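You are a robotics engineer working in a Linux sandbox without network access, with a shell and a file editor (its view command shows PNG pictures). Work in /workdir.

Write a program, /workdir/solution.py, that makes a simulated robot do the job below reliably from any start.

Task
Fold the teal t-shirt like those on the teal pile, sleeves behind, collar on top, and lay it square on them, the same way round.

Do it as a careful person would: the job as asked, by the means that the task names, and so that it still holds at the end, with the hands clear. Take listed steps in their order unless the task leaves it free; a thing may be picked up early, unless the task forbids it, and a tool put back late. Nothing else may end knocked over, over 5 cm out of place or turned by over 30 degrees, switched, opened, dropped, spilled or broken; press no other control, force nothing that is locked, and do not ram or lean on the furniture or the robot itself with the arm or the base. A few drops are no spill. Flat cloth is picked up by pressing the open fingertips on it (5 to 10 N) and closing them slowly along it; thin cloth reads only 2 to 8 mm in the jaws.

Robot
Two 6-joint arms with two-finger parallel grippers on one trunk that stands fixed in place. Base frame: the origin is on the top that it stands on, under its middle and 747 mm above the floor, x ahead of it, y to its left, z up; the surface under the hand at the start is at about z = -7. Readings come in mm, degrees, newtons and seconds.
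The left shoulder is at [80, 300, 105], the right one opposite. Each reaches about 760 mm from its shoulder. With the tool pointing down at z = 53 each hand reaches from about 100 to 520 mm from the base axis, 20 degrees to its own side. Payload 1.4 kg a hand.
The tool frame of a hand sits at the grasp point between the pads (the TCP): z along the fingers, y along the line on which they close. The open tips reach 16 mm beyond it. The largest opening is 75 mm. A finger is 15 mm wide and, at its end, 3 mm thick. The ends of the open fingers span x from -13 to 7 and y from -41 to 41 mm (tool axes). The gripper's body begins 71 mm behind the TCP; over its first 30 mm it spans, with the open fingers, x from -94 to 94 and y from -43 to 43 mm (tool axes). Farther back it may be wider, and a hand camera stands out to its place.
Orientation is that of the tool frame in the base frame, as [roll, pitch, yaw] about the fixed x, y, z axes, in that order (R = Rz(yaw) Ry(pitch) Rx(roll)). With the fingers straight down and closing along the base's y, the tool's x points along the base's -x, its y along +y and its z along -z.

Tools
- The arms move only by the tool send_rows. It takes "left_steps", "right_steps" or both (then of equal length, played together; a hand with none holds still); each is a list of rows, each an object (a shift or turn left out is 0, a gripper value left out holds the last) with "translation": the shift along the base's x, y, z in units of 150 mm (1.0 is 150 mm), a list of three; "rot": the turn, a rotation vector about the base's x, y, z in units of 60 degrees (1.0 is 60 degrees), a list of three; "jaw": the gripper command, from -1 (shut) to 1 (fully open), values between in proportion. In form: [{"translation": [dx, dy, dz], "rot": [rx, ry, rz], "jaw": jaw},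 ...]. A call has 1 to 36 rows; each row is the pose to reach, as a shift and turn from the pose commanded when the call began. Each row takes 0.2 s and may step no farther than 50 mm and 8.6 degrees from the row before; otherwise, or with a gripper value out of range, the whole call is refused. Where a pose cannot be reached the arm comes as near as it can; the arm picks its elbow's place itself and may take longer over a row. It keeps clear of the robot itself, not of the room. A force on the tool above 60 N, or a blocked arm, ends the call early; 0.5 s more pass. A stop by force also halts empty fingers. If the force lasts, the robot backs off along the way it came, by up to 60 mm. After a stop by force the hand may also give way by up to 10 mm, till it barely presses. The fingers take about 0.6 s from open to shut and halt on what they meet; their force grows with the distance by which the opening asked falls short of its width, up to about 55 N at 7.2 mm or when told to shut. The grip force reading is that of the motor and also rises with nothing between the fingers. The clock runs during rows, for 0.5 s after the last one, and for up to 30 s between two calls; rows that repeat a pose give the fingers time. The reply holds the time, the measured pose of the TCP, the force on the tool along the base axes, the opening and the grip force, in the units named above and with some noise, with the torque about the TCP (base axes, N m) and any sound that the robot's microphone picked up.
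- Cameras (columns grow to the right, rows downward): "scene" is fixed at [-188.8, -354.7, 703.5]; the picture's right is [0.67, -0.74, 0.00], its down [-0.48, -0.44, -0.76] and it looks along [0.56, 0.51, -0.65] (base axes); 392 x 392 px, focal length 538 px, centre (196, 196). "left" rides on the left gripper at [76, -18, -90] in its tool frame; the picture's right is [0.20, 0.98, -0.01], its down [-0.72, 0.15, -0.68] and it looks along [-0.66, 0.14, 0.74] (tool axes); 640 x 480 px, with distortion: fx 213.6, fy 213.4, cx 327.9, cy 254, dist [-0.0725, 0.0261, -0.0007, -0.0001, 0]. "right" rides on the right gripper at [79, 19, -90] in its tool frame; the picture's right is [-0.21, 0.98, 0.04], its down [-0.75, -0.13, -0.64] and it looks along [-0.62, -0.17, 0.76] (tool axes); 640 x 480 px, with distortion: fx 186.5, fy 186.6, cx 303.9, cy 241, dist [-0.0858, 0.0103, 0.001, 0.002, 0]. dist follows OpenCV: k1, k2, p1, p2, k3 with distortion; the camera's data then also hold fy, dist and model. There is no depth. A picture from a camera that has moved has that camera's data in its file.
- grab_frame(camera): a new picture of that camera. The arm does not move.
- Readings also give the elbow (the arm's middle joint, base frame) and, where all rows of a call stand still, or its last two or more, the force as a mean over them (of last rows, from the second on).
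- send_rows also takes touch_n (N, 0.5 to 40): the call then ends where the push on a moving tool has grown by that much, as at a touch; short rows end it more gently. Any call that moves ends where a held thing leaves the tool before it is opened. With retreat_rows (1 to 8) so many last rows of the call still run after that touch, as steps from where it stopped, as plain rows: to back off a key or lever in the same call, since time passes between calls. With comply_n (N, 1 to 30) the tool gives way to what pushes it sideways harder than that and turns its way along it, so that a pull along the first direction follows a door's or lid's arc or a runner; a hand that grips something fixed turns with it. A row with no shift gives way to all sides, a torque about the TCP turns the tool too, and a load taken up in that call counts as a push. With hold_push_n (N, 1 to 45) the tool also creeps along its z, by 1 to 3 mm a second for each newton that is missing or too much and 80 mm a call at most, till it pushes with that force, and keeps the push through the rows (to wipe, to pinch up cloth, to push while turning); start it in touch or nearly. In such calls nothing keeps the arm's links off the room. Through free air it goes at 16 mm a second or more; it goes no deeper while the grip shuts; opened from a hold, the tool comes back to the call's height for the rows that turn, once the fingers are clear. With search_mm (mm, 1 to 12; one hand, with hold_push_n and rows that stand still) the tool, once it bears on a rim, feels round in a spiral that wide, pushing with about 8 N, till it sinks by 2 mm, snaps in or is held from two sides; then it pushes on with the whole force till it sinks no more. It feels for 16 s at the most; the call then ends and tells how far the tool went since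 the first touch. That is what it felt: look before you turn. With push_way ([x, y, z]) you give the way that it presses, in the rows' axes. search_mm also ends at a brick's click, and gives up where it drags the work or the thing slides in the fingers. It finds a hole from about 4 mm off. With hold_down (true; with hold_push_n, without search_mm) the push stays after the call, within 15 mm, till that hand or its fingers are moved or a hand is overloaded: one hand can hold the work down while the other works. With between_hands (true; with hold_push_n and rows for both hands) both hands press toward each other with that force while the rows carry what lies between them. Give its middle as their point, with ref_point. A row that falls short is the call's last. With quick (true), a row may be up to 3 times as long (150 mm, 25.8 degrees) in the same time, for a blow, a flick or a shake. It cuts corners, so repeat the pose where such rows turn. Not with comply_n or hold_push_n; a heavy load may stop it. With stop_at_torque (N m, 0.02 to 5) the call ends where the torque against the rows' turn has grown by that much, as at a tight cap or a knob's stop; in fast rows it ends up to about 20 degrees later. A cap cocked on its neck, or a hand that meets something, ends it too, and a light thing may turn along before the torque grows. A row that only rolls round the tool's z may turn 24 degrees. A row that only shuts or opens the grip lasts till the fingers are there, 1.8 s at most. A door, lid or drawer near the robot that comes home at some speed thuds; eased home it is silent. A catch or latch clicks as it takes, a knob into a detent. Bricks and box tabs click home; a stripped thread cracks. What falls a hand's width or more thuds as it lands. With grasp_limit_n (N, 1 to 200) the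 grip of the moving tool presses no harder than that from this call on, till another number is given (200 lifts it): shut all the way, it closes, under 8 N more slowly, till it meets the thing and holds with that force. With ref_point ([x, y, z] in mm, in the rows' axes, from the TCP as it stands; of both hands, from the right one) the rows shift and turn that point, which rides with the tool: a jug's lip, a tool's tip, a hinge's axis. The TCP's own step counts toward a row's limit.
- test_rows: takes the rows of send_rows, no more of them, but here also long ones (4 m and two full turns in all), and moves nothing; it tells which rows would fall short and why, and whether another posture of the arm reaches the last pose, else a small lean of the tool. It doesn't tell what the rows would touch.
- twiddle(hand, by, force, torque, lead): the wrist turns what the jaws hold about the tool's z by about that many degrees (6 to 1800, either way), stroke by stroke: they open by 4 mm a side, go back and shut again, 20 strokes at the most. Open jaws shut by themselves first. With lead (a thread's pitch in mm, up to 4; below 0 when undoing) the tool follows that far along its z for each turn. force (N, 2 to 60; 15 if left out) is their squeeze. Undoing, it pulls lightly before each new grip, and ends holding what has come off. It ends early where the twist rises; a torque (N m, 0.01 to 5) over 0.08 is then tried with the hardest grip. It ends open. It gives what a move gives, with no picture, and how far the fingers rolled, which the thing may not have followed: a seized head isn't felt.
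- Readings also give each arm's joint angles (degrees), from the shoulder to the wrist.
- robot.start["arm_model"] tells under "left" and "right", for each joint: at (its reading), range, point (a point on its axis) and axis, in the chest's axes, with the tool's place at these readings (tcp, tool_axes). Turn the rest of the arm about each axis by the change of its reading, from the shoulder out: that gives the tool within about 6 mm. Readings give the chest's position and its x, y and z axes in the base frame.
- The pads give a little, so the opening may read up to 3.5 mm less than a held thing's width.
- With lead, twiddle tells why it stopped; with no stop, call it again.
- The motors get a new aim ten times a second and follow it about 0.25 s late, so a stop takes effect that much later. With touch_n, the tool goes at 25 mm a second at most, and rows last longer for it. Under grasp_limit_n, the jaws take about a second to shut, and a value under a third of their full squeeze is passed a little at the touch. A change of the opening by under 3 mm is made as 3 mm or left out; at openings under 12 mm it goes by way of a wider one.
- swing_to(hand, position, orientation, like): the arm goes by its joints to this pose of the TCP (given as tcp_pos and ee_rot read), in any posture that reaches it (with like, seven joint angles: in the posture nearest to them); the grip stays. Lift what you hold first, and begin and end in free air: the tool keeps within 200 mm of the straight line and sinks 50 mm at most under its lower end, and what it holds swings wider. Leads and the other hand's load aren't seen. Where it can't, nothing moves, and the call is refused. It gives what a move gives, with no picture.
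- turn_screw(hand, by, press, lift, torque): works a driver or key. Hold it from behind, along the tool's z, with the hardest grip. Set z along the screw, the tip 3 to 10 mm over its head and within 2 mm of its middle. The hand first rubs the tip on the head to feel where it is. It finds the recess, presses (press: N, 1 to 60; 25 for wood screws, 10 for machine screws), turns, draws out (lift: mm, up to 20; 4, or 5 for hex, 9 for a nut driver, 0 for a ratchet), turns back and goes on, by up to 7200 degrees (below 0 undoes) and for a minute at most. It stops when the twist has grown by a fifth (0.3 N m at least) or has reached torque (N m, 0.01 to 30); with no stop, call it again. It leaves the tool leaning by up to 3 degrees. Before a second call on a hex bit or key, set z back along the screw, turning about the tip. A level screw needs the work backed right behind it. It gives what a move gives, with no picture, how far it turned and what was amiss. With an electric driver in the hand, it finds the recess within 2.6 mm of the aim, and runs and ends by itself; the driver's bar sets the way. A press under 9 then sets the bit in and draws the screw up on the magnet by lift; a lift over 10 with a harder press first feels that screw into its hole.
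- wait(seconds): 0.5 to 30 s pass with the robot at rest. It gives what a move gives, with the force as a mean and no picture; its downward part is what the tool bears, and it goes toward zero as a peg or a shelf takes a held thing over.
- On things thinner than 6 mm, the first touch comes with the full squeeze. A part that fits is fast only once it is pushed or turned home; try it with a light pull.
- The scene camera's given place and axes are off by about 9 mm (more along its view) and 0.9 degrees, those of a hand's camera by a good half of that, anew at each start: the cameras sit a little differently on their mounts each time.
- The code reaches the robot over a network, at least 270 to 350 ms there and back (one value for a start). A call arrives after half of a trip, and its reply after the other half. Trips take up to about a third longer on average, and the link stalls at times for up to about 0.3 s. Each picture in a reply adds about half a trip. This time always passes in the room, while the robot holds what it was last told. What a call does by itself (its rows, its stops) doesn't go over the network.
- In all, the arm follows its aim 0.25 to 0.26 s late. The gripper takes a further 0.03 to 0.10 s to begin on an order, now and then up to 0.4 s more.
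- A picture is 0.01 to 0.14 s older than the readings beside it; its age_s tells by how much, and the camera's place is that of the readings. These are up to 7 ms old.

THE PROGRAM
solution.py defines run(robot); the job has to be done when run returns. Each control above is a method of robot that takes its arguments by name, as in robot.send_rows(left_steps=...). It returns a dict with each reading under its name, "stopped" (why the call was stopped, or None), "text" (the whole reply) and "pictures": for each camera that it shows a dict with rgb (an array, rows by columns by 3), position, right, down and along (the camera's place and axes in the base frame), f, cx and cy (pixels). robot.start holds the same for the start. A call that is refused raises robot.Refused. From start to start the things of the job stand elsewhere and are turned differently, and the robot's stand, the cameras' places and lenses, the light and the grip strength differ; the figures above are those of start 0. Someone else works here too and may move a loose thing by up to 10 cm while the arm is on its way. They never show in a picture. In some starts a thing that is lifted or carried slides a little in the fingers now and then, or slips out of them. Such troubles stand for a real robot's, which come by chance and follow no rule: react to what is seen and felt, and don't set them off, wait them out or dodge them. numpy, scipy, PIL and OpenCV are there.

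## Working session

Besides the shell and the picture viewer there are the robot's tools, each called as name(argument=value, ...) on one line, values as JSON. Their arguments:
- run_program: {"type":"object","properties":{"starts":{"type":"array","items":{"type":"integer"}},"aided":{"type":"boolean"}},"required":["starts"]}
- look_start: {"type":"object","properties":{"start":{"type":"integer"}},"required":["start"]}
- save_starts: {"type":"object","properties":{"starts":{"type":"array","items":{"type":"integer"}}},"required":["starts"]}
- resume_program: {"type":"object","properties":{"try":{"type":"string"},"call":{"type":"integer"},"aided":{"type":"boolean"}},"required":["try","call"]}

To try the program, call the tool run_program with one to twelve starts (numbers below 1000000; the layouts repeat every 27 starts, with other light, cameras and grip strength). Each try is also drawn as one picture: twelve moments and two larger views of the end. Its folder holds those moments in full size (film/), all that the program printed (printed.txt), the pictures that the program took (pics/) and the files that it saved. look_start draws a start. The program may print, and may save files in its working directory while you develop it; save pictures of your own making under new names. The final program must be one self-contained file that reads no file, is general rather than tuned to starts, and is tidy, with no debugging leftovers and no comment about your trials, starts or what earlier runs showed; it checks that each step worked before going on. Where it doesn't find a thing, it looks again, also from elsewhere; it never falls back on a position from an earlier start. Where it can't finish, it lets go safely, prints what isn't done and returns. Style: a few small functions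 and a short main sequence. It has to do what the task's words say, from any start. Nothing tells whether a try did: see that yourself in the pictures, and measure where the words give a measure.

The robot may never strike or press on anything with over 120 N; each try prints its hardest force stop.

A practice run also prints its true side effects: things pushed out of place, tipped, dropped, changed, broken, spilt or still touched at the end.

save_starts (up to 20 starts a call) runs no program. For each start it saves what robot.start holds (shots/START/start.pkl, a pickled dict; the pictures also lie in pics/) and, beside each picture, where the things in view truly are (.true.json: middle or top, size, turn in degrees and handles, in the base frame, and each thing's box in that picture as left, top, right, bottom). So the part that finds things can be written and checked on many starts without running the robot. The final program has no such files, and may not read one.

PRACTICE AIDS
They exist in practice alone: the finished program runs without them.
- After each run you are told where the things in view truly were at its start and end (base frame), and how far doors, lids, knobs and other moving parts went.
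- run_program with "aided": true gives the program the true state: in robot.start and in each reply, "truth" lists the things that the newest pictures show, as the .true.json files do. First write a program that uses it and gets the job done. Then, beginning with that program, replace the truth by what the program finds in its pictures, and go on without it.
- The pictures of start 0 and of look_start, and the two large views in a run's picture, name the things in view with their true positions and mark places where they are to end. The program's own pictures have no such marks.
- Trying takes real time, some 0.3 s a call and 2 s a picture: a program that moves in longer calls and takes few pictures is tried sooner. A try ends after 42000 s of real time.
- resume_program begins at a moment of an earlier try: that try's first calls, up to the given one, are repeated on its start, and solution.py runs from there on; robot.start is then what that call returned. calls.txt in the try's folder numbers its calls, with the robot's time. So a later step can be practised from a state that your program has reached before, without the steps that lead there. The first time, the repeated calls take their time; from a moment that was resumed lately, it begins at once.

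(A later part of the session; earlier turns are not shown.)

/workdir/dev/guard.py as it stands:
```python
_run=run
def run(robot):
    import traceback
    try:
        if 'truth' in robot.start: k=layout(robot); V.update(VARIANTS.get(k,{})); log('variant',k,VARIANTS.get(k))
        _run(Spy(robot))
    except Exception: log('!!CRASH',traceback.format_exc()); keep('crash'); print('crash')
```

```bash
cd /workdir/dev; wc -l a1.py a2.py a3.py dbg.py key.py var.py guard.py fake.py fakemore.py; cat a1.py
```

```text
  259 a1.py
  232 a2.py
  210 a3.py
   31 dbg.py
    4 key.py
    1 var.py
    7 guard.py
   47 fake.py
    0 fakemore.py
  791 total
"""Fold the teal t-shirt like those on the pile and lay it square on them (mm, degrees, newtons)."""
import re
from collections import namedtuple
from itertools import product

import cv2
import numpy as np
from scipy import ndimage
from scipy.optimize import least_squares
from scipy.spatial.transform import Rotation

# ---------------------------------------------------------------- the arms

HANDS = ('left', 'right')
SIDE = {'left': 1, 'right': -1}
UP = np.array([0.0, 0.0, 1.0])
TIP = 14.0                                                  # from the TCP to where the fingers touch
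LOWEST = np.tile([-143, -82, 36, -82, 8, -112], 2)          # joint ranges, less a margin
HIGHEST = np.tile([168, 112, 165, 82, 172, 112], 2)
PLAY = np.tile([0.3, 0.85, 1.0, 1.0, 1.05, 1.15], 2)        # how far friction holds each joint back
GAIN = np.tile([80, 80, 80, 10, 10, 10.0], 2)               # joint stiffness, N m a radian
LINKS = [(2, [20, 0, 105]), (1, [0, 0, 264]), (1, [-60, 0, 245]),       # each joint's axis and the link after it
         (1, [0, 0, 73.9]), (0, [0, 0, 0]), (2, [44, 0, 166.3])]
HULL = [(1, [0, 0, 20], [10, 0, 232], 46), (2, [-46, -30, 23], [-46, 30, 23], 57),      # link, from, to, radius
        (2, [-55, 0, 24], [-64, 0, 253], 42), (3, [19, 0, -7], [-58, 0, 69], 42),
        (5, [0, 0, 0], [-20, 0, 100], 37), (5, [34, 0, 52], [130, 17, 66], 18), (5, [29, 0, 98], [30, 0, 160], 35)]
RADII = np.repeat([radius for *_, radius in HULL], 5)
STAND = np.vstack([np.linspace(a, b, 8) for a, b in [                   # balls round the mast and the arms' feet
    ([-25, 0, 0, 78], [-20, 0, 130, 32]), ([-20, 0, 130, 28], [-100, 0, 480, 40]),
    ([65, 210, 20, 35], [65, 390, 20, 35]), ([65, -210, 20, 35], [65, -390, 20, 35]),
    ([60, 300, 0, 50], [75, 290, 110, 55]), ([60, -300, 0, 50], [75, -290, 110, 55])]])
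HOME = np.array([-25, 10, 97, 80, 33, 58.0])                # out of the way, camera looking down
Goal = namedtuple('Goal', 'place line ahead', defaults=[TIP])   # a point on the tool's axis, and how the jaws lie


class Trouble(Exception):
    """A step did not work."""


def unit(v):
    return v / np.linalg.norm(v, axis=-1, keepdims=True)


def heading(degrees, rise=0):
    a, b = np.radians([degrees, rise])
    return np.array([np.cos(a) * np.cos(b), np.sin(a) * np.cos(b), np.sin(b)])


def bearing(way):
    return np.degrees(np.arctan2(way[1], way[0]))


def wrapped(degrees):
    return (degrees + 180) % 360 - 180


def turned(vectors):
    return Rotation.from_rotvec(vectors, degrees=True).as_matrix()


def foot(hand):
    return np.array([60.0, 300.0 * SIDE[hand], 0.0])


def joints(hands):
    return np.repeat([hand in hands for hand in HANDS], 6)


def lifted(goals, mm):
    return {hand: goal._replace(place=goal.place + mm * UP) for hand, goal in goals.items()}


def apart(a, b):
    return np.linalg.norm(a[..., :, None, :] - b[..., None, :, :], axis=-1)


def crowding(balls):
    """By how much each ball is too near the other arm, the robot's stand, its own upper arm or the table."""
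    room = [(apart(balls['left'], balls['right']) - RADII).min(-1) - RADII]
    for b in balls.values():
        room += [(apart(b[:, 5:], STAND[:, :3]) - STAND[:, 3]).min(-1) - RADII[5:],
                 apart(b[:, 25:], b[:, :5]).min(-1) - RADII[0] - RADII[25:], b[:, :30, 2] - RADII[:30] + 25]
    return np.maximum(35 - np.hstack(room), 0)


class Model:
    """The arms' geometry. Each has errors: of its six joints, its foot's place, its camera's place and turn."""

    def __init__(self, errors=np.zeros((2, 15))):
        self.errors = dict(zip(HANDS, errors))

    def chain(self, hand, Q):
        """A hand's TCP and tool axes, and the balls that wrap its arm, at a posture or at rows of postures."""
        s, error = -SIDE[hand], self.errors[hand]
        angles = (Q[..., joints([hand])] + error[:6] - [0, 0, 0, 0, 90, 0]) * [s, 1, 1, 1, s, s]
        place, axes, links = foot(hand) + error[6:9], np.eye(3), []
        for (axis, link), angle in zip(LINKS, np.moveaxis(angles, -1, 0)):
            axes = axes @ turned(np.multiply.outer(angle, np.eye(3)[axis]))
            links.append((place[..., None, :], np.swapaxes(axes * [1, s, 1], -1, -2)))
            place = place + axes @ link
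        balls = [links[k][0] + np.linspace(a, b, 5) @ links[k][1] for k, a, b, _ in HULL]
        return place, axes, np.concatenate(balls, -2)

    def tip(self, hand, Q):
        tcp, axes, _ = self.chain(hand, Q)
        return tcp + TIP * axes[..., 2]

    def misfit(self, Q, goals, before):
        """Residuals of rows of both arms' joint angles; how the jaws slant counts most near the table."""
        parts, balls = [0.01 * (Q - before), 2 * (Q - np.clip(Q, LOWEST, HIGHEST))], {}
        ends = [goal.place for goal in goals.values()]
        cloth = np.vstack([np.linspace(ends[0], ends[-1], 6) - drop * UP for drop in (0, 50, 100, 150)])
        for hand in HANDS:
            tcp, axes, balls[hand] = self.chain(hand, Q)
            if hand in goals:
                place, line, ahead = goals[hand]
                closing = axes[:, :, 1] * np.sign(axes[0, :, 1] @ line + 1e-9)
                parts += [tcp + ahead * axes[:, :, 2] - place, 5 * (axes[:, :, 2] + unit(UP - line * line[2])),
                          (closing - line) * [14, 14, np.interp(place[2] + ahead, (85, 165), (40, 8))]]
                parts.append(0.3 * np.maximum(RADII[10:30] + 55 - apart(balls[hand][:, 10:30], cloth).min(-1), 0))
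        return np.hstack(parts + [0.3 * crowding(balls)])

    def posture(self, goals, before, rounds=12):
        """Joint angles of both arms, near those before, that meet the goals best, and their cost."""
        free = np.eye(12)[joints(goals)]
        Q = before
        for _ in range(rounds):
            r = self.misfit(np.vstack([Q, Q + 0.05 * free]), goals, before)
            J = (r[1:] - r[0]) / 0.05
            steps = [np.linalg.solve(J @ J.T + damp * np.eye(len(J)), -J @ r[0]) for damp in (0.003, 0.03, 0.3, 3, 30)]
            trials = Q + np.vstack(steps + [0.3 * steps[0], 0.3 * steps[2], 0 * steps[0]]) @ free
            costs = (self.misfit(trials, goals, before) ** 2).sum(1)
            Q = trials[costs.argmin()]
            if costs[-1] - costs.min() < 0.02:
                break
        return Q, costs.min()

    def best_posture(self, stations):
        """The posture at the first of the stations from which the arms get through all of them best, and the cost."""
        options = []
        for rolls in product((-80, 80), repeat=len(stations[0])):
            way = [self.posture(stations[0], first_guess(stations[0], rolls), 60)]
            for goals in stations[1:]:
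                way.append(self.posture(goals, way[-1][0], 30))
            options.append((way[0][0], sum(cost for _, cost in way)))
        return min(options, key=lambda option: option[1])


def first_guess(goals, rolls):
    guess = {hand: HOME for hand in HANDS}
    for (hand, goal), roll in zip(goals.items(), rolls):
        way = goal.place - foot(hand)
        far = np.hypot(*way[:2]) / 500
        guess[hand] = [-SIDE[hand] * bearing(way), 70 * far - 30, 150 - 80 * far, 55, 90, roll]
    return np.hstack([guess[hand] for hand in HANDS])


def strides(a, b, mm, degrees):
    """Into how many rows the way between two postures has to be cut."""
    need = 1
    for hand in HANDS:
        tcp, axes, _ = Model().chain(hand, np.linspace(a, b, 7))
        turns = Rotation.from_matrix(axes[1:] @ axes[:-1].transpose(0, 2, 1)).magnitude()
        need = max(need, 6 * np.linalg.norm(np.diff(tcp, axis=0), axis=1).max() / mm,
                   6 * np.degrees(turns.max()) / degrees)
    return int(np.ceil(need))


def as_steps(start, rows):
    """The arguments of send_rows for rows of twelve joint angles and two openings, short of half a turn."""
    steps, count = {}, len(rows)
    for hand, openings in zip(HANDS, rows[:, 12:].T):
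        tcp, axes, _ = Model().chain(hand, np.vstack([start, rows[:, :12]]))
        turns = Rotation.from_matrix(axes[1:] @ axes[0].T).as_rotvec(degrees=True)
        count = min(count, np.cumprod(np.linalg.norm(turns, axis=1) < 165).sum())
        steps[hand] = [{'translation': shift.tolist(), 'rot': turn.tolist(), 'jaw': min(jaw / 37.5 - 1, 1)}
                       for shift, turn, jaw in zip((tcp[1:] - tcp[0]) / 150, turns / 60, openings.tolist())]
    return {hand + '_steps': steps[hand][:count] for hand in HANDS}


class Arms:
    """Queues joint paths for both arms and plays them, making up for friction and sag."""

    def __init__(self, robot):
        self.robot, self.reading, self.model, self.queue = robot, robot.start, Model(), []
        self.jaws = {hand: self.gap(hand) for hand in HANDS}
        self.push = dict.fromkeys(HANDS, 0)
        self.aim, self.sent, self.slack = self.angles(), self.angles(), np.zeros(12)

    def angles(self):
        return np.hstack([np.delete(self.reading[hand + '_joint angles'], 2) for hand in HANDS])

    def gap(self, hand):
        return self.reading[hand + '_finger_gap']

    def lean(self):
        """The joint offsets that make the fingertips press down as hard as asked."""
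        probes = self.aim + np.vstack([np.zeros(12), 0.1 * np.eye(12)])
        work = sum(self.model.tip(hand, probes)[:, 2] * newtons for hand, newtons in self.push.items()) / 1000
        return -np.degrees((work[1:] - work[0]) / np.radians(0.1) / GAIN)

    def step(self, Q, pace=40):
        for aim in np.linspace(self.aim, Q, strides(self.aim, Q, pace, 7) + 1)[1:]:
            self.slack = np.clip(self.slack + np.clip(2 * (aim - self.aim), -1, 1), -PLAY, PLAY)
            self.aim = aim
            order = np.clip(aim + self.slack + self.lean(), LOWEST - 2.5, HIGHEST + 2.5)
            self.queue.append(np.r_[order, [self.jaws[hand] for hand in HANDS]])

    def grip(self, hands, opening):
        self.jaws.update(dict.fromkeys(hands, opening))
        self.step(self.aim)

    def press(self, hands, newtons):
        self.push.update(dict.fromkeys(hands, newtons))
        self.step(self.aim)

    def travel(self, Q):
        """To a posture through free air: both arms at once, or one after the other where that is safer."""
        def risk(stops):
            way = np.vstack([np.linspace(a, b, 16)[1:] for a, b in zip([self.aim] + stops, stops)])
            return np.sort(crowding({hand: self.model.chain(hand, way)[2] for hand in HANDS}).max(1))[-4:].sum()

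        for stop in min([[Q]] + [[np.where(joints([hand]), Q, self.aim), Q] for hand in HANDS], key=risk):
            self.step(stop)

    def follow(self, stations, pace=25):
        """The fingertips go straight from station to station, so many mm a row."""
        here = {hand: Goal(self.model.tip(hand, self.aim), self.model.chain(hand, self.aim)[1][:, 1]) for hand in HANDS}
        for goals in stations:
            count = int(max(np.linalg.norm(goals[hand].place - here[hand].place) for hand in goals) / pace) + 1
            for t in np.arange(1, count + 1) / count:
                between = {hand: Goal((1 - t) * here[hand].place + t * place,
                                      unit((1 - t) * here[hand].line * np.sign(here[hand].line @ line) + t * line))
                           for hand, (place, line, _) in goals.items()}
                self.step(self.model.posture(between, self.aim)[0], 1.3 * pace)
            here = goals

    def go(self, rest=0):
        """Plays the queue, then so many rows at rest. A row that falls short is passed over."""
        orders, self.queue = self.queue + self.queue[-1:] * rest, []
        while orders:
            cuts = [np.linspace(np.r_[a[:12], b[12:]], b, strides(a[:12], b[:12], 48, 8.3) + 1)[1:]
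                    for a, b in zip([self.sent] + orders, orders)]
            rows = np.vstack(cuts)
            steps = as_steps(self.sent, rows[:36])
            self.reading, done = self.robot.send_rows(**steps), len(steps['left_steps'])
            self.sent = rows[done - 1, :12]
            if self.reading['stopped']:
                self.aim = self.sent = self.angles()
                raise Trouble('a move was stopped: ' + self.reading['stopped'])
            short = re.search(r'out of reach.*?row (\d+)', self.reading['text'])
            if short:
                self.sent, done = self.angles() + self.slack + self.lean(), max(int(short[1]), len(cuts[0]))
            orders = list(rows[done:])

    def settle(self, rest=1):
        """Comes to rest and takes what the arms then lack into account from here on."""
        self.go(rest)
        self.sent = self.angles() + self.slack
```

```bash
cd /workdir/dev; cat a2.py
```

```text
# ---------------------------------------------------------------- seeing

CUT = np.array([(0, 0), (-3, 35), (-14, 54), (-2, 69), (32, 158), (88, 253), (102, 262), (189, 204), (173, 167),
                (435, 167)])                                # half a t-shirt: mm down from the neck, mm to the side
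CUT = np.vstack([CUT, CUT[:0:-1] * [1, -1]])
STENCIL = cv2.fillPoly(np.zeros((1600, 1800), np.uint8), [(2 * CUT + [450, 800]).astype(np.int32)], 1)
BEYOND = (ndimage.distance_transform_edt(1 - STENCIL) - ndimage.distance_transform_edt(STENCIL)) / 2
ARM_DOUBT = np.tile([0.5, 0.6, 0.8, 3, 2, 3, 12, 8, 5, 4, 4, 4, 0.6, 0.6, 0.6], 2)
CELL = 8
FLOOR = np.stack(np.meshgrid(np.arange(-100, 1000, CELL), np.arange(-900, 900, CELL), [0], indexing='ij'), -1)[:, :, 0]
OVERVIEWS = [[HOME, [10, -20, 85, 80, 88, -10], [-40, -20, 85, 80, 90, 0]],
             [[40, -20, 85, 80, 90, 0], [0, 15, 60, 75, 90, 0], [-80, -20, 85, 80, 90, 0]]]
View = namedtuple('View', 'hand Q picture mount axes colours rays')


class Piece(namedtuple('Piece', 'x y z angle size length width height')):
    """A shirt on the table: its neck, its way to the hem, its scale, and the box that it is folded into."""

    def at(self, down, side, up=0):
        return np.array(self[:3]) + down * heading(self.angle) + side * heading(self.angle + 90) + up * UP

    def own(self, points):
        return (points - self[:3]) @ heading(self.angle), (points - self[:3]) @ heading(self.angle + 90)

    def middle(self):
        return self.at(self.length / 2, 0)

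    def moved(self, middle, angle):
        x, y, _ = middle - self.length / 2 * heading(angle)
        return self._replace(x=x, y=y, angle=angle)

    def beyond(self, points):
        """How far points lie outside the outline."""
        down, side = self.own(points)
        cut = ndimage.map_coordinates(BEYOND, [2 * side / self.size + 800, 2 * down / self.size + 450],
                                      order=1, mode='nearest')
        return np.max([cut, down - self.length, abs(side) - self.width / 2], 0)

    def missed(self, eyes, rays):
        """How far lines of sight pass outside the piece."""
        return np.min([self.beyond(landing(eyes, rays, self.z + part * self.height)) for part in (0.1, 0.5, 0.9)], 0)


def landing(eyes, rays, z):
    return eyes + rays * ((z - eyes[:, 2]) / np.minimum(rays[:, 2], -1e-3))[:, None]


def outlines(mask):
    found, _ = cv2.findContours(mask.astype(np.uint8), cv2.RETR_EXTERNAL, cv2.CHAIN_APPROX_NONE)
    return [outline[:, 0] for outline in found if len(outline) > 60]


def colours_of(rgb):
    """1 where a picture shows teal cloth, -1 where it shows something else that is light, 0 where it is dark."""
    r, g, b = cv2.split(cv2.GaussianBlur(rgb.astype(np.float32), (0, 0), 0.8))
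    teal = (np.minimum(g, 1.2 * b) - r > 0.2 * (g + r + 12)) & (b < 1.6 * g)
    return cv2.fillPoly(-(r > 95).astype(np.float32), outlines(teal), 1)


def sample(image, pixels):
    return ndimage.map_coordinates(image.astype(np.float32), [pixels[..., 1], pixels[..., 0]], order=1)


def rim_pixels(rgb, colours):
    """Where teal borders on something light, to a fraction of a pixel."""
    teal = colours > 0
    pixels = np.vstack([outline[::6] for outline in outlines(teal)] + [np.zeros((1, 2))])
    slopes = np.gradient(cv2.GaussianBlur(teal.astype(np.float32), (0, 0), 2))
    out = -unit(np.stack([sample(slope, pixels) for slope in slopes[::-1]], 1) + 1e-9)
    red = sample(rgb[..., 0], pixels[:, None] + out[:, None] * np.linspace(-4, 4, 17)[:, None])
    inner, outer = red[:, :2].mean(1, keepdims=True), red[:, -2:].mean(1, keepdims=True)
    shift = np.clip((outer - red) / np.maximum(outer - inner, 1), 0, 1).sum(1, keepdims=True) / 2 - 4.25
    light = outer[:, 0] > 0.85 * sample(rgb[..., 1], pixels - 4 * out)
    return (pixels + shift * out)[light & (pixels > 4).all(1) & (pixels < np.array(teal.shape[::-1]) - 5).all(1)]


def lens(picture):
    f = picture['f']
    matrix = [[f, 0, picture['cx'] - 0.5], [0, picture.get('fy', f), picture['cy'] - 0.5], [0, 0, 1]]
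    return np.array(matrix, float), np.array(picture.get('dist', np.zeros(5)), float)


def view_of(hand, Q, picture):
    """A picture with its camera's place and axes and its rays along the teal rims, all in the tool's frame."""
    tcp, tool, _ = Model().chain(hand, Q)
    left, _, right = np.linalg.svd(np.array([picture['right'], picture['down'], picture['along']]).T)
    axes, colours = tool.T @ left @ right, colours_of(picture['rgb'])
    pixels = np.vstack([[0, 0], rim_pixels(picture['rgb'], colours)])
    flat = cv2.undistortPointsIter(pixels[:, None], *lens(picture), None, None, (3, 60, 1e-6))[1:, 0]
    rays = np.c_[flat, np.ones(len(flat))] @ axes.T
    return View(hand, Q, picture, tool.T @ (picture['position'] - tcp), axes, colours, rays)


def cameras(model, views):
    """For each view, the camera's true place and the turn from the tool's frame, as given, to the base's."""
    places, turns = np.zeros((len(views), 3)), np.zeros((len(views), 3, 3))
    for hand, error in model.errors.items():
        mine = [view.hand == hand for view in views]
        tcp, tool, _ = model.chain(hand, np.array([view.Q for view in views]))
        places[mine] = (tcp + np.einsum('nij,nj->ni', tool, [view.mount + error[9:12] for view in views]))[mine]
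        turns[mine] = tool[mine] @ turned(error[12:])
    return places, turns


def sight_lines(model, views):
    places, turns = cameras(model, views)
    return (np.repeat(places, [len(view.rays) for view in views], 0),
            np.vstack([view.rays @ turn.T for view, turn in zip(views, turns)]))


def top_view(model, views, z):
    """The colours of the level z as the views show them together, on the cells of FLOOR."""
    votes = []
    for view, place, turn in zip(views, *cameras(model, views)):
        points = (FLOOR + z * UP - place).reshape(-1, 3) @ turn @ view.axes
        pixels = cv2.projectPoints(points, np.zeros(3), np.zeros(3), *lens(view.picture))[0][:, 0]
        ahead = unit(points)[:, 2] > 0.45
        votes.append(np.where(ahead, sample(view.colours, pixels), 0) * (place[2] / np.linalg.norm(points, axis=1)) ** 3)
    return (np.sum(votes, 0) / (np.abs(votes).sum(0) + 0.03)).reshape(FLOOR.shape[:2]).astype(np.float32)


def search(colours, piece):
    """The piece where it covers most teal and least else in a top view, and how much of it is teal there."""
    cells = FLOOR[:91, :91] - FLOOR[45, 45]
    options = []
    for angle in range(-180, 180, 5):
        shape = (piece.moved(np.zeros(3), angle).beyond(cells) < 0).astype(np.float32)
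        cover = cv2.filter2D(colours, -1, shape / shape.sum(), borderType=cv2.BORDER_CONSTANT)
        options.append((piece.moved(FLOOR.reshape(-1, 3)[cover.argmax()], angle), cover.max()))
    return max(options, key=lambda option: option[1])


def rims_of(model, views, piece, others=(), within=60):
    """The views with only those rays that can belong to the piece."""
    kept = []
    for view in views:
        eyes, rays = sight_lines(model, [view])
        off = piece.missed(eyes, rays)
        near = (abs(off) < within) & (unit(rays)[:, 2] < -0.5)
        kept.append(view._replace(rays=view.rays[np.all([near] + [off < o.missed(eyes, rays) for o in others], 0)]))
    return kept


def blur(eyes, rays):
    """About how many millimetres of the table half a pixel covers."""
    return np.maximum(eyes[:, 2] / np.minimum(unit(rays)[:, 2], -1e-3) ** 2 / 500, 0.6)


def fit(model, views, piece, doubt, arm_doubt=()):
    """Fits the piece to the rims, and the arms' errors too if these are in doubt. Gives model, piece and cost."""
    free, known = np.flatnonzero(doubt), sight_lines(model, views)
    weights = 1 / blur(*known)

    def unpack(x):
        guess = Model((x[len(free):] * arm_doubt).reshape(2, -1)) if len(arm_doubt) else model
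        return guess, Piece(*(piece + x[:len(free)] @ np.diag(doubt)[free]))

    def residuals(x, noise):
        guess, shape = unpack(x)
        off = shape.missed(*(known if guess is model else sight_lines(guess, views))) * weights - 1
        return np.r_[0.25 * noise * np.sign(off) * np.sqrt(np.log1p((off / noise) ** 2)), x]

    x = np.zeros(len(free) + len(arm_doubt))
    for noise in (20, 6, 2):
        result = least_squares(residuals, x, args=(noise,), max_nfev=15)
        x = result.x
    return *unpack(x), result.cost


def look(arms, postures):
    """Both hands' views from each of the postures."""
    views = []
    arms.jaws = dict.fromkeys(HANDS, 75)
    for Q in postures:
        arms.travel(Q)
        arms.settle(2)
        views += [view_of(hand, arms.angles(), arms.robot.grab_frame(camera=hand)['pictures'][hand]) for hand in HANDS]
    return views


def viewpoints(model, targets, slants):
    """Postures in which the hands point at their targets from well above, with these rolls and leans."""
    for roll, lean in slants:
        goals = {hand: Goal(target, heading(bearing(target - foot(hand)) + SIDE[hand] * (90 + roll), lean), 240)
                 for hand, target in targets.items()}
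        yield model.posture(goals, first_guess(goals, [roll, roll]), 60)[0]


def spot_things(model, views, z):
    """Roughly where the open shirt and the pile lie, or None if one of them isn't seen."""
    shirt, seen = search(top_view(model, views, z), Piece(0, 0, z, 0, 1, 435, 600, 2))
    rest = np.where(shirt.beyond(FLOOR) < 15, -1, top_view(model, views, z + 25))
    pile, also_seen = search(rest, Piece(0, 0, z, 0, 1, 215, 190, 38))
    return (shirt, pile) if min(seen, also_seen) > 0.4 else None


def survey(arms):
    """Finds the open shirt and the pile, and from the shirt's outline the errors of the arms' readings."""
    views = []
    for postures in OVERVIEWS:
        views += look(arms, np.tile(postures, 2))
        if things := spot_things(Model(), views, 0):
            break
    else:
        raise Trouble('the open t-shirt and the pile were not found')
    shirt, pile = things
    ends = sorted([pile.middle(), shirt.middle()], key=lambda place: -place[1])
    views += look(arms, viewpoints(Model(), dict(zip(HANDS, ends)), [(90, 0), (0, 25), (0, -25), (-90, 0)]))
    sides = {hand: shirt.at(shirt.length / 2, SIDE[hand] * 150) for hand in HANDS}
    views += look(arms, viewpoints(Model(), sides, [(-90, 0), (0, 30), (90, 0)]))
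    for within in (70, 20):
        arms.model, shirt, _ = fit(arms.model, rims_of(arms.model, views, shirt, [pile], within),
                                   shirt._replace(z=0, size=1, length=500), Piece(50, 50, 10, 10, 0.01, 0, 0, 0), ARM_DOUBT)
    shirt = shirt._replace(length=435 * shirt.size)
    pile = (spot_things(arms.model, views, shirt.z) or things)[1]._replace(z=shirt.z, size=shirt.size)
    rims = rims_of(arms.model, views, pile, [shirt], 40)
    ways = [fit(arms.model, rims, pile.moved(pile.middle(), (pile.angle + turn) % 360 - 180),
                Piece(20, 20, 0, 15, 0, 10, 10, 8)) for turn in range(0, 360, 45)]
    return shirt, min(ways, key=lambda way: way[2])[1]


def find_again(arms, piece, doubt, others=()):
    """Looks at a piece that lies about where it is thought to, and fits it anew."""
    hands = [hand for hand in HANDS if SIDE[hand] * piece.middle()[1] > -160]
    targets = {hand: piece.middle() + [0, 70 * SIDE[hand] * (len(hands) - 1), 0] for hand in hands}
    views = look(arms, viewpoints(arms.model, targets, [(-80, 0), (0, 0), (80, 0)]))
    found = piece
    for within in (60, 25):
        found = fit(arms.model, rims_of(arms.model, views, found, others, within), piece, doubt)[1]
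    return found
```

```bash
cd /workdir/dev; cat a3.py; cat dbg.py key.py var.py guard.py mk.sh fk.sh
```

```text
# ---------------------------------------------------------------- the job

V = dict(drag=50, H=240, gap1=40, gap2=44, t2=0, uc=40, uf=22, loop=12, over=5, z0=285, lean=35, dc=4, df=12, skew=50, reach=715)


def by_waist(shirt, fold, back, up, taut=8, lean=0):
    """Goals for hands that hold the shirt's two sides at the half fold, so far back toward the collar and up."""
    return {hand: Goal(shirt.at(fold - back, SIDE[hand] * (140 * shirt.size + taut), up), heading(shirt.angle + 180, lean))
            for hand in HANDS}


def by_ridge(piece, side, out, up, lean=0, more=0):
    """Goals for hands that hold both ends of a side fold, so far out from the piece's middle line and up."""
    ends = [(V['uc'] - V['t2'], out), (piece.length - V['uf'] + V['t2'], out + more)][::-side]
    return {hand: Goal(piece.at(down, side * out, up), heading(piece.angle - side * 90, lean))
            for hand, (down, out) in zip(HANDS, ends)}


def halving(shirt, half):
    """The stations of the half fold: pinch, lift, lay, leave."""
    fold, H, drag = half.length + 4, V['H'], V['drag']
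    return ([by_waist(shirt, fold, 0, 0, 0)],
            [by_waist(shirt, fold, 5, 35, 4), by_waist(shirt, fold, 60, H), by_waist(half, fold, H - 20 + drag, H)],
            [by_waist(half, fold, 150 + drag, 160), by_waist(half, fold, 45 + drag, 50), by_waist(half, fold, 20, 16),
             by_waist(half, fold, 17, 9, 4)],
            [by_waist(half, fold, -10, 22, 4), by_waist(half, fold, -14, 95, 4)])


def laying(half, pile, side):
    """The stations of the side folds onto the pile: pinch, lift, reach over, come back, leave."""
    top = pile._replace(z=pile.z + pile.height, length=half.length)
    edge, take, lean = pile.width / 2 - 2, V['gap2'] / 2 + 3, V['lean']
    ridge = edge + V['loop'] / 2
    hang, flap = ridge + 167 * half.size - take, 167 * half.size - edge - V['loop']
    end, more = edge - take + V['dc'], V['df'] - V['dc']
    return ([by_ridge(half, side, ridge, 0)],
            [by_ridge(half, side, ridge - 6, 35), by_ridge(half, side, -25, 250, 15), by_ridge(half, side, -70, 340, 35),
             by_ridge(top, side, edge + 60, V['z0'], 40)],
            [by_ridge(top, side, flap - edge + 15, hang + 12, 45), by_ridge(top, side, -edge - V['over'], hang - flap, 50)],
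            [by_ridge(top, side, 70 - edge, 105, 45), by_ridge(top, side, end - 38, 55, lean),
             by_ridge(top, side, end - 12, 28, lean, more), by_ridge(top, side, end, 15, lean, more)],
            [by_ridge(top, side, end + 32, 32, lean, more), by_ridge(top, side, end + 45, 100, lean, more)])


def outline_of(piece):
    return np.array([piece.at(min(down, piece.length), np.clip(side, -piece.width / 2, piece.width / 2))
                     for down, side in piece.size * CUT])


def plan_pile(shirt, pile):
    """Where the pile has to be for both hands to work over it side by side, and which of its sides is then nearer."""
    for part in np.linspace(0, 1, 40):
        middle = pile.middle() + part * (shirt.at(260, 0) - pile.middle())
        facing = bearing(sum(unit(middle - foot(hand)) for hand in HANDS))
        side = 1 if wrapped(pile.angle - facing) > 0 else -1
        skew = wrapped(pile.angle - side * 90 - facing)
        near = pile.moved(middle, pile.angle - skew + np.clip(skew, -V['skew'], V['skew']))
        farthest = by_ridge(near, side, -pile.width / 2, 0)
        within_reach = all(np.linalg.norm(goal.place - foot(hand)) < V['reach'] for hand, goal in farthest.items())
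        if within_reach and np.linalg.norm(middle - pile.middle()) >= 3.5 * abs(near.angle - pile.angle):
            break
    return near, side


def plan_half(model, shirt, pile, near, side):
    """The free place for the half-folded shirt at which the hands lay it down and take it up again best."""
    known = np.vstack([outline_of(shirt), outline_of(pile), [shirt.at(down, out) for down in (50, 330) for out in (-420, 420)]])
    table = cv2.convexHull(known[:, :2].astype(np.float32))
    options = []
    for angle in range(-60, 61, 15):
        places = []
        for x, y in product(range(200, 600, 20), range(-400, 400, 20)):
            half = shirt._replace(length=pile.length - 2, height=14).moved(np.array([x, y, 0]), angle)
            rim = outline_of(half._replace(width=400))
            if (min(cv2.pointPolygonTest(table, point[:2].tolist(), True) for point in rim) > -15
                    and (half.beyond(STAND[:, :3]) - STAND[:, 3]).min() > 10
                    and all(min(other.beyond(rim).min(), half._replace(width=400).beyond(outline_of(other)).min()) > 20
                            for other in (pile, near))):
                places.append(half)
        for half in sorted(places, key=lambda half: np.linalg.norm(half.at(110, side * 95) - [300, 0, 0]))[:5:4]:
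            cost = sum(model.best_posture(milestones(stations))[1] for stations in (halving(shirt, half), laying(half, near, side)))
            options.append((cost, half))
    if not options:
        raise Trouble('there is no room to fold the t-shirt')
    return min(options)[1]


def milestones(stations):
    return [lifted(stations[0][0], 80)] + 2 * stations[0] + [part[-1] for part in stations[1:-1]]


def pinch(arms, stations, opening, newtons, least):
    """Presses the open fingertips on the cloth and closes them slowly; a hand that got too little tries again."""
    arms.jaws = dict.fromkeys(HANDS, opening)
    arms.travel(arms.model.best_posture(milestones(stations))[0])
    goals = stations[0][0]
    for more in range(3):
        arms.grip(goals, opening + 4 * more)
        for height, pace in ((35, 20), (16, 8)):
            arms.follow([lifted(goals, height)], pace)
            arms.settle()
        arms.follow([lifted(goals, 3)], 6)
        for part in (0.25, 0.5, 0.75, 1):
            arms.press(goals, part * (newtons + 2 * more))
        for jog, gap in enumerate(np.r_[np.linspace(opening, 13, opening // 8)[1:], 0]):
            arms.push.update(dict.fromkeys(goals, newtons + 2 * more + 0.5 * (1 - jog % 2)))
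            arms.grip(goals, gap)
        arms.go(2)
        note(arms, 'shut')
        arms.push = dict.fromkeys(HANDS, 0)
        goals = {hand: goal for hand, goal in goals.items() if arms.gap(hand) < least}
        if not goals:
            return


def fold_in_half(arms, shirt, half):
    _, lift, lay, leave = stations = halving(shirt, half)
    pinch(arms, stations, V['gap1'], 5, 2.3)
    arms.follow(lift, 22)
    arms.go(3)
    note(arms, 'up')
    arms.follow(lay, 20)
    arms.grip(HANDS, 25)
    arms.follow(leave)
    arms.go()


def lay_on_pile(arms, half, pile, side):
    _, lift, over, back, leave = stations = laying(half, pile, side)
    pinch(arms, stations, V['gap2'], 6, 4.2)
    arms.follow(lift, 22)
    arms.settle(2)
    note(arms, 'hang', 1)
    for goals in over:
        arms.follow([goals], 15)
        arms.settle()
        note(arms, 'over', 1)
    for part in (back[:2], back[2:]):
        arms.follow(part, 15)
        arms.settle()
        note(arms, 'laid', 1)
    arms.grip(HANDS, 28)
    arms.follow(leave)
    arms.go()


def draw_pile(arms, pile, near):
    """Slides the pile with the open fingertips pressed on its middle."""
    way, turn = near.middle() - pile.middle(), near.angle - pile.angle
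    way, turn = way + 20 * unit(way), turn + np.clip(turn, -13, 13)
    paths = [[{'left': Goal(pile.middle() + part * way + pile.height * UP, heading(pile.angle + part * turn + across))}
              for part in np.linspace(0, 1, 5)] for across in (0, 90)]
    (Q, _), path = min(((arms.model.best_posture([lifted(path[0], 70)] + path), path) for path in paths), key=lambda option: option[0][1])
    arms.travel(Q)
    arms.follow([lifted(path[0], 30)], 20)
    arms.settle()
    arms.follow(path[:1], 10)
    for newtons in (4, 8):
        arms.press(['left'], newtons)
    arms.follow(path[1:], 14)
    arms.go(1)
    note(arms, 'slid')
    arms.press(['left'], 0)
    arms.follow([lifted(path[-1], 80)])
    arms.go()


def push_pile(arms, near, home):
    """Pushes the pile along the table with the open fingertips against one of its sides."""
    way, turn = home.middle() - near.middle(), home.angle - near.angle
    face = 90 * round(wrapped(bearing(way) - near.angle - turn / 2) / 90)
    depth = (near.width if face % 180 else near.length) / 2
    aside = depth * np.tan(np.radians(bearing(way) - near.angle - turn / 2 - face))

    def station(part, clear=0):
        angle = near.angle + part * turn + face
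        place = near.middle() + part * way - (depth + clear) * heading(angle) - aside * heading(angle + 90)
        return {'left': Goal(place + 8 * UP, heading(angle + 90))}

    path = [station(part) for part in np.linspace(0, 1, 7)]
    arms.travel(arms.model.best_posture([lifted(station(0, 40), 100)] + path[::3])[0])
    arms.follow([lifted(station(0, 40), 25)], 20)
    arms.settle()
    arms.follow([station(0, 40)], 7)
    arms.follow(path, 12)
    arms.follow([station(1, 35), lifted(station(1, 40), 100)])
    arms.go()


def run(robot):
    arms = Arms(robot)
    shirt, pile = survey(arms)
    near, side = plan_pile(shirt, pile)
    half = plan_half(arms.model, shirt, pile, near, side)
    tell('plan', shirt=shirt, pile=pile, near=near, half=half, side=side)
    fold_in_half(arms, shirt, half)
    half = find_again(arms, half, Piece(20, 20, 0, 8, 0, 15, 0, 0), [pile])
    tell('half', half=half)
    if np.linalg.norm(near.middle() - pile.middle()) > 1:
        draw_pile(arms, pile, near)
        near = find_again(arms, near, Piece(25, 25, 0, 15, 0, 0, 0, 0), [half])
        tell('near', near=near)
    lay_on_pile(arms, half, near, side)
    stack = find_again(arms, near._replace(height=near.height + 15), Piece(15, 15, 0, 8, 0, 15, 15, 0))
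    tell('end', stack=stack)
    if np.linalg.norm(near.middle() - pile.middle()) > 15:
        push_pile(arms, near, pile)
        tell('back', stack=find_again(arms, stack.moved(pile.middle(), pile.angle), Piece(25, 25, 0, 15, 0, 0, 0, 0)))


import time, pickle
np.set_printoptions(precision=1,suppress=True,linewidth=200)
T0=time.time(); LOG=[]; SEEN=[]; TRUTH={}; ERR=[None]
def I(a): return '('+','.join(f'{x:.0f}' for x in np.ravel(a))+')'
def log(*a):
    with open('log.txt','a') as f: print(*a,file=f)
def keep(tag,**k):
    LOG.append(dict(tag=tag,views=SEEN[:],truth=list(TRUTH.values()),errors=ERR[0],**k)); SEEN.clear(); TRUTH.clear(); pickle.dump(LOG,open('log.pkl','wb'))
def note(s,tag,pics=0):
    r=s.reading; m=s.model
    log(tag,round(time.time()-T0),r['clock'],*[f"| {h[0]} {I(m.tip(h,s.aim))} err {I(m.tip(h,s.angles())-m.tip(h,s.aim))} Fz {r[h+'_contact_force'][2]} gap {r[h+'_finger_gap']}" for h in HANDS])
    if pics:
        for c in ('left','right','scene'): s.robot.grab_frame(camera=c)
        keep(tag)
def tell(tag,**k):
    log(tag,round(time.time()-T0),*[f'{n} {I(v)}' for n,v in k.items()]); keep(tag,**{n:tuple(np.ravel(v)) for n,v in k.items()})
class Spy:
    def __init__(s,r): s.r=r; s.start=s.last=r.start; s.Refused=r.Refused
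    def grab_frame(s,camera):
        r=s.r.grab_frame(camera=camera); SEEN.append((camera,np.hstack([np.delete(s.last[h+'_joint angles'],2) for h in HANDS]),r['pictures'][camera]))
        for t in r.get('truth',[]): TRUTH[t['name'],'folded' in t['name'] and t['centre'][2]>14]=t
        return r
    def send_rows(s,**k):
        s.last=r=s.r.send_rows(**k)
        if r['stopped'] or 'reach' in r['text'] or 'sound' in r['text']: log('!!STOP',r['clock'],r['stopped'],*[l for l in r['text'].split('\n') if 'reach' in l or 'sound' in l])
        return r
_survey=survey
def survey(arms):
    out=_survey(arms); ERR[0]=np.array(list(arms.model.errors.values())); return out
def layout(robot):
    K={(320, -64): 0, (385, 326): 0, (379, 332): 0, (304, -23): 1, (396, 403): 1, (391, 409): 1, (339, -9): 2, (429, 329): 2, (423, 336): 2, (359, 56): 3, (427, 486): 3, (419, 488): 3, (314, -7): 4, (325, 417): 4, (319, 423): 4, (296, 12): 5, (593, 205): 5, (593, 213): 5, (316, 39): 6, (374, 467): 6, (367, 472): 6, (301, -50): 7, (405, 359): 7, (398, 363): 7, (317, 21): 8, (435, 399): 8, (429, 405): 8, (392, -12): 9, (366, 433): 9, (357, 432): 9, (323, -27): 10, (398, 432): 10, (394, 439): 10, (323, -125): 11, (425, 239): 11, (418, 244): 11, (345, -71): 12, (404, 330): 12, (397, 334): 12, (301, -10): 13, (401, 341): 13, (395, 347): 13, (357, 45): 14, (394, 459): 14, (386, 462): 14, (299, -16): 15, (400, 391): 15, (392, 394): 15, (482, -331): 16, (261, 41): 16, (253, 39): 16, (301, -37): 17, (469, 267): 17, (463, 273): 17, (360, 69): 18, (472, 353): 18, (466, 358): 18, (327, -19): 19, (372, 412): 19, (375, 420): 19, (291, 18): 20, (344, 430): 20, (338, 435): 20, (289, -34): 21, (386, 398): 21, (378, 401): 21, (317, 49): 22, (332, 425): 22, (326, 431): 22, (324, -53): 23, (459, 393): 23, (454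, 400): 23, (320, -9): 24, (413, 352): 24, (406, 356): 24, (303, 36): 25, (374, 369): 25, (366, 373): 25, (284, -21): 26, (416, 434): 26, (408, 431): 26}
    return min((np.linalg.norm(np.subtract(c,t['centre'][:2])),i) for c,i in K.items() for t in robot.start['truth'])[1]
PILES={0: (379.0, 332.0, 33.0, -4.6), 1: (391.0, 409.0, 39.0, -11.1), 2: (423.0, 336.0, 33.0, -6.1), 3: (419.0, 488.0, 39.0, 25.5), 4: (319.0, 423.0, 36.0, -4.6), 5: (593.0, 213.0, 38.0, -50.6), 6: (367.0, 472.0, 33.0, 5.3), 7: (398.0, 363.0, 40.0, 13.7), 8: (429.0, 405.0, 34.0, 2.8), 9: (357.0, 432.0, 36.0, 48.3), 10: (394.0, 439.0, 37.0, -14.3), 11: (418.0, 244.0, 39.0, 8.3), 12: (397.0, 334.0, 35.0, 12.8), 13: (395.0, 347.0, 38.0, -2.2), 14: (386.0, 462.0, 33.0, 23.0), 15: (392.0, 394.0, 34.0, 16.2), 16: (253.0, 39.0, 34.0, 55.7), 17: (463.0, 273.0, 38.0, -2.7), 18: (466.0, 358.0, 36.0, 2.4), 19: (375.0, 420.0, 38.0, -70.3), 20: (338.0, 435.0, 38.0, 4.6), 21: (378.0, 401.0, 34.0, 20.1), 22: (326.0, 431.0, 33.0, -3.1), 23: (454.0, 400.0, 34.0, -11.4), 24: (406.0, 356.0, 31.0, 9.0), 25: (366.0, 373.0, 35.0, 14.6), 26: (408.0, 431.0, 37.0, 64.5)}
VARIANTS={}
_run=run
def run(robot):
    import traceback
    try:
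        if 'truth' in robot.start: k=layout(robot); V.update(VARIANTS.get(k,{})); log('variant',k,VARIANTS.get(k))
        _run(Spy(robot))
    except Exception: log('!!CRASH',traceback.format_exc()); keep('crash'); print('crash')
#!/bin/bash
cd /workdir/dev; cat a1.py a2.py a3.py dbg.py key.py var.py guard.py > ../solution.py
#!/bin/bash
cd /workdir/dev; ./mk.sh; export OMP_NUM_THREADS=1 OPENBLAS_NUM_THREADS=1; A=("$@"); n=$(( (${#A[@]}+1)/2 ))
python3 fake.py ${A[@]:0:$n} > /tmp/a 2>&1 & python3 fake.py ${A[@]:$n} > /tmp/b 2>&1; wait; cat /tmp/a /tmp/b
```

```bash
cd /workdir/dev; cat /tmp/bash_jobs.1000/f165a03ff6ed/rc 2>/dev/null; ps aux | grep fake | head; cat /tmp/a /tmp/b | tail -60; cat fake.py; tail -40 /tmp/fk0/log.txt
```

```text
0
agent     6899  0.0  0.0   4320  2648 ?        S    02:18   0:00 grep fake
0 sim 198 cpu 47 (389,331,-5) (385,200,-20) (320,-120,-30) -1 (2,23,16) (12,27,65,7) 68s:23root
1 sim 205 cpu 47 (401,407,-11) (382,199,-20) (320,-120,-30) -1 (3,23,9) (12,27,65,6) 68s:24root
2 sim 207 cpu 45 (433,335,-6) (416,175,-23) (340,-140,-30) -1 (1,22,21) (15,25,65,7)
3 sim 209 cpu 47 (428,492,26) (421,252,65) (380,-60,60) 1 (0,18,12) (6,87,14,35) 119s:PILE2l4 126s:PILE-15l4 127s:PILE-32l4 131s:PILE-23l4
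4 sim 203 cpu 47 (329,422,-5) (348,227,-16) (340,-60,-60) -1 (2,16,53) (6,34,67,195)
5 sim 213 cpu 33 (599,205,-51) (509,123,-51) (240,20,0) -1 (2,21,4) (13,10,39,6) 119s:64arms 126s:24stand
6 sim 210 cpu 49 (377,473,5) (373,205,-19) (340,-140,-30) -1 (4,23,21) (15,28,65,6)
7 sim 205 cpu 47 (408,365,14) (387,194,-21) (320,-120,-30) -1 (2,23,9) (12,26,64,6) 67s:24root
8 sim 204 cpu 48 (439,405,3) (400,184,-22) (340,-140,-30) -1 (2,22,21) (15,25,50,7)
9 sim 208 cpu 47 (364,439,48) (383,337,75) (380,-60,60) 1 (1,17,12) (6,75,19,13)
10 sim 203 cpu 49 (404,437,-14) (391,191,-21) (320,-120,-30) -1 (2,23,16) (12,26,64,6) 69s:24root
11 sim 217 cpu 51 (428,245,8) (411,113,-29) (320,-200,-30) -1 (1,41,36) (89,22,25,7) 125s:59arms
12 sim 201 cpu 51 (407,336,13) (405,183,-22) (300,-120,-30) -1 (2,25,9) (12,25,65,7) 69s:29root
13 sim 203 cpu 43 (405,347,-2) (385,203,-20) (340,-120,-30) -1 (2,21,17) (10,27,67,7) 61s:PILE4l4
14 sim 210 cpu 48 (395,466,23) (406,224,62) (360,-80,45) 1 (1,15,3) (6,38,10,8) 118s:PILE-1l4 126s:PILE-20l4 128s:PILE-37l4 131s:PILE-28l4
15 sim 206 cpu 48 (402,397,16) (379,198,-20) (320,-120,-30) -1 (4,23,9) (12,27,49,7) 68s:24root
16 sim 157 cpu 52 (259,47,56) (259,47,56) (500,-180,60) 1 (27,62,61) (13,51,12,15) 65s:31floor
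17 sim 207 cpu 44 (473,273,-3) (432,160,-25) (320,-140,-30) -1 (2,24,13) (16,27,65,7) 69s:26root 133s:32floor
18 sim 205 cpu 36 (476,358,2) (436,165,-24) (340,-140,-30) -1 (1,22,21) (15,28,67,8) 61s:PILE1l4
19 sim 199 cpu 46 (378,411,-70) (380,311,-70) (340,20,-60) -1 (0,16,8) (6,20,12,10)
20 sim 218 cpu 44 (348,436,5) (348,220,-17) (300,-100,-30) -1 (1,24,3) (33,35,30,14) 67s:23root 136s:27floor
21 sim 202 cpu 53 (387,404,20) (368,207,-19) (320,-120,-30) -1 (2,23,16) (12,29,50,7) 69s:23root
22 sim 206 cpu 51 (336,430,-3) (357,221,-17) (300,-100,-30) -1 (1,24,3) (9,31,54,8) 68s:23root
23 sim 209 cpu 46 (464,398,-11) (421,166,-24) (320,-140,-30) -1 (3,24,13) (16,26,64,6) 70s:30root 134s:32floor
24 sim 206 cpu 45 (416,358,9) (398,189,-21) (320,-120,-30) -1 (1,23,9) (12,26,65,6) 70s:24root
25 sim 205 cpu 48 (376,376,15) (369,215,-18) (300,-100,-30) -1 (1,24,3) (9,29,67,7) 61s:PILE-3l4 70s:23root
26 sim 204 cpu 49 (412,440,64) (400,357,76) (320,-60,60) 1 (1,18,3) (6,66,24,14)
"""kinematic dry run of solution.py (no cloth)"""
import os,time
exec(open('/workdir/dev/cal.py').read()); exec(open('/workdir/dev/key.py').read())
def tru(i):
    f=shirt_frame(i); a=np.radians(f[3]); s=np.r_[f[0]-434.5*np.cos(a),f[1]-434.5*np.sin(a),f[2]-1,f[3]]
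    p=PILES[i%27]; a=np.radians(p[3]); return s,np.r_[p[0]-97*np.cos(a),p[1]-97*np.sin(a),s[2],p[3]]
class Robot:
    class Refused(Exception): pass
    def __init__(s,i):
        s.start=pickle.load(open(f'/workdir/shots/{i}/start.pkl','rb')); s.start['truth']=truth(i); s.r=dict(s.start); s.t=0; s.w=[]; s.all=[]
    def grab_frame(s,camera): s.t+=.5; return {'pictures':{camera:{}},'truth':s.start['truth']}
    def hook(s,rows):
        s.Q=rows[-1]; s.all.append(rows); B={h:g['Model']().chain(h,rows[:,:12])[2] for h in SIDE}; c=g['crowding'](B)
        if c.max()>22: k=c.max(0).argmax(); s.w.append(f"{s.t:.0f}s:{c.max():.0f}"+('arms' if k<35 else 'stand' if (k-35)%70<30 else 'root' if (k-35)%70<40 else 'floor'))
        for h,b in B.items():
            for p in s.piles():
                d=np.hypot(np.maximum(p.beyond(b[:,5:30]),0),np.maximum(b[:,5:30,2]-p.height,0))-g['RADII'][5:30]
                if d.min()<10: s.w.append(f'{s.t:.0f}s:PILE{d.min():.0f}{h[0]}{d.min(0).argmin()//5+1}')
    def send_rows(s,**kw):
        r=dict(s.r)
        for j,h in enumerate(SIDE):
            rows=kw.get(h+'_steps')
            assert len(rows)<=36; n=len(rows); p,R=np.zeros(3),Rot.identity()
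            for row in rows:
                p2=150*np.array(row['translation']); R2=Rot.from_rotvec(60*np.array(row['rot']),degrees=True)
                assert np.linalg.norm(p2-p)<=50 and (R2*R.inv()).magnitude()<=np.radians(8.6)
                p,R=p2,R2
            r[h+'_joint angles']=np.insert(s.Q[6*j:6*j+6],2,0); r[h+'_finger_gap']=max(7,s.Q[12+j]); r[h+'_grasp_force']=55
        s.t+=n*.2+.85; r['clock']=round(s.t,1); s.r=r; return r
os.makedirs(f'/tmp/fk{sys.argv[1]}',exist_ok=True); os.chdir(f'/tmp/fk{sys.argv[1]}')
for i in map(int,sys.argv[1:]):
    open('log.txt','w'); g={}; exec(open('/workdir/solution.py').read(),g); r=Robot(i); t0=time.time(); P=g['Piece']; ts,tp=tru(i); S,PL=P(*ts,1,435,600,2),P(*tp,1,214,190,38)
    def piles():
        T={e['tag']:e for e in g['LOG']}; return [P(*T['near']['near'])] if 'near' in T and 'end' not in T else [] if 'end' in T else [PL]
    r.piles=piles
    g.update(view_of=lambda *a:None,spot_things=lambda *a:(S,PL),rims_of=lambda *a:None,fit=lambda m,v,p,*a:(m,p,abs(p.angle-PL.angle)))
    exec(open('/workdir/dev/fakemore.py').read())
    f=g['as_steps']; g['as_steps']=lambda a,rows:(r.hook(rows[:len(f(a,rows)['left_steps'])]),f(a,rows))[1]
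    costs=[]; pin=g['pinch']
    def pinch(a,st,*k):
        Q,_=a.model.best_posture(g['milestones'](st)); C=[]
        for goals in g['milestones'](st)[2:]: Q,c=a.model.posture(goals,Q,30); C.append(c)
        costs.append(g['I'](C)); return pin(a,st,*k)
    g['pinch']=pinch; g['run'](r); e=([e for e in g['LOG'] if e['tag']=='plan']+[0])[0]
    if e: N,H=P(*e['near']),P(*e['half']); print(i,'sim',round(r.t),'cpu',round(time.time()-t0),*[g['I']([*p.middle()[:2],p.angle]) for p in (PL,N,H)],e['side'][0],*costs,*r.w)
    t=open('log.txt').read()
    if 'CRASH' in t: print(i,t[t.index('CRASH'):][-700:])
variant 13 None
plan 35 shirt (97,-20,0,4,1,435,600,2) pile (298,351,0,-2,1,214,190,38) near (284,240,0,-20,1,214,190,38) half (248,-67,0,-30,1,212,600,14) side (-1)
shut 37 64.3 | l (303,135,3) err (-13,10,-18) Fz 1.1 gap 7 | r (322,-145,3) err (-12,-1,-17) Fz 0.4 gap 7
up 37 69.5 | l (275,88,240) err (0,2,-2) Fz 1.1 gap 7 | r (127,-168,240) err (-2,-7,-5) Fz 0.4 gap 7
half 38 half (248,-67,0,-30,1,212,600,14)
slid 38 105.5 | l (382,184,38) err (-9,-8,-19) Fz 1.1 gap 75.0 | r (384,-262,214) err (6,-3,2) Fz 0.4 gap 75.0
near 38 near (284,240,0,-20,1,214,190,38)
shut 41 132.4 | l (233,-173,3) err (-9,23,-37) Fz 1.1 gap 7 | r (363,-248,3) err (4,-7,-22) Fz 0.4 gap 7
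hang 41 139.1 | l (270,82,323) err (-2,7,1) Fz 1.1 gap 7 | r (412,31,323) err (7,4,0) Fz 0.4 gap 7
over 41 144.0 | l (327,241,291) err (-0,-0,-1) Fz 1.1 gap 7 | r (469,190,291) err (4,5,2) Fz 0.4 gap 7
over 41 148.8 | l (355,318,217) err (-0,-1,0) Fz 1.1 gap 7 | r (496,267,217) err (3,4,1) Fz 0.4 gap 7
laid 42 154.9 | l (310,194,93) err (-1,-5,-2) Fz 1.1 gap 7 | r (452,143,93) err (3,-5,-2) Fz 0.4 gap 7
laid 42 158.7 | l (298,158,53) err (-3,-4,-2) Fz 1.1 gap 7 | r (436,100,53) err (-1,-2,-2) Fz 0.4 gap 7
end 42 stack (284,240,0,-20,1,214,190,53)
back 43 stack (298,351,0,-2,1,214,190,53)
```

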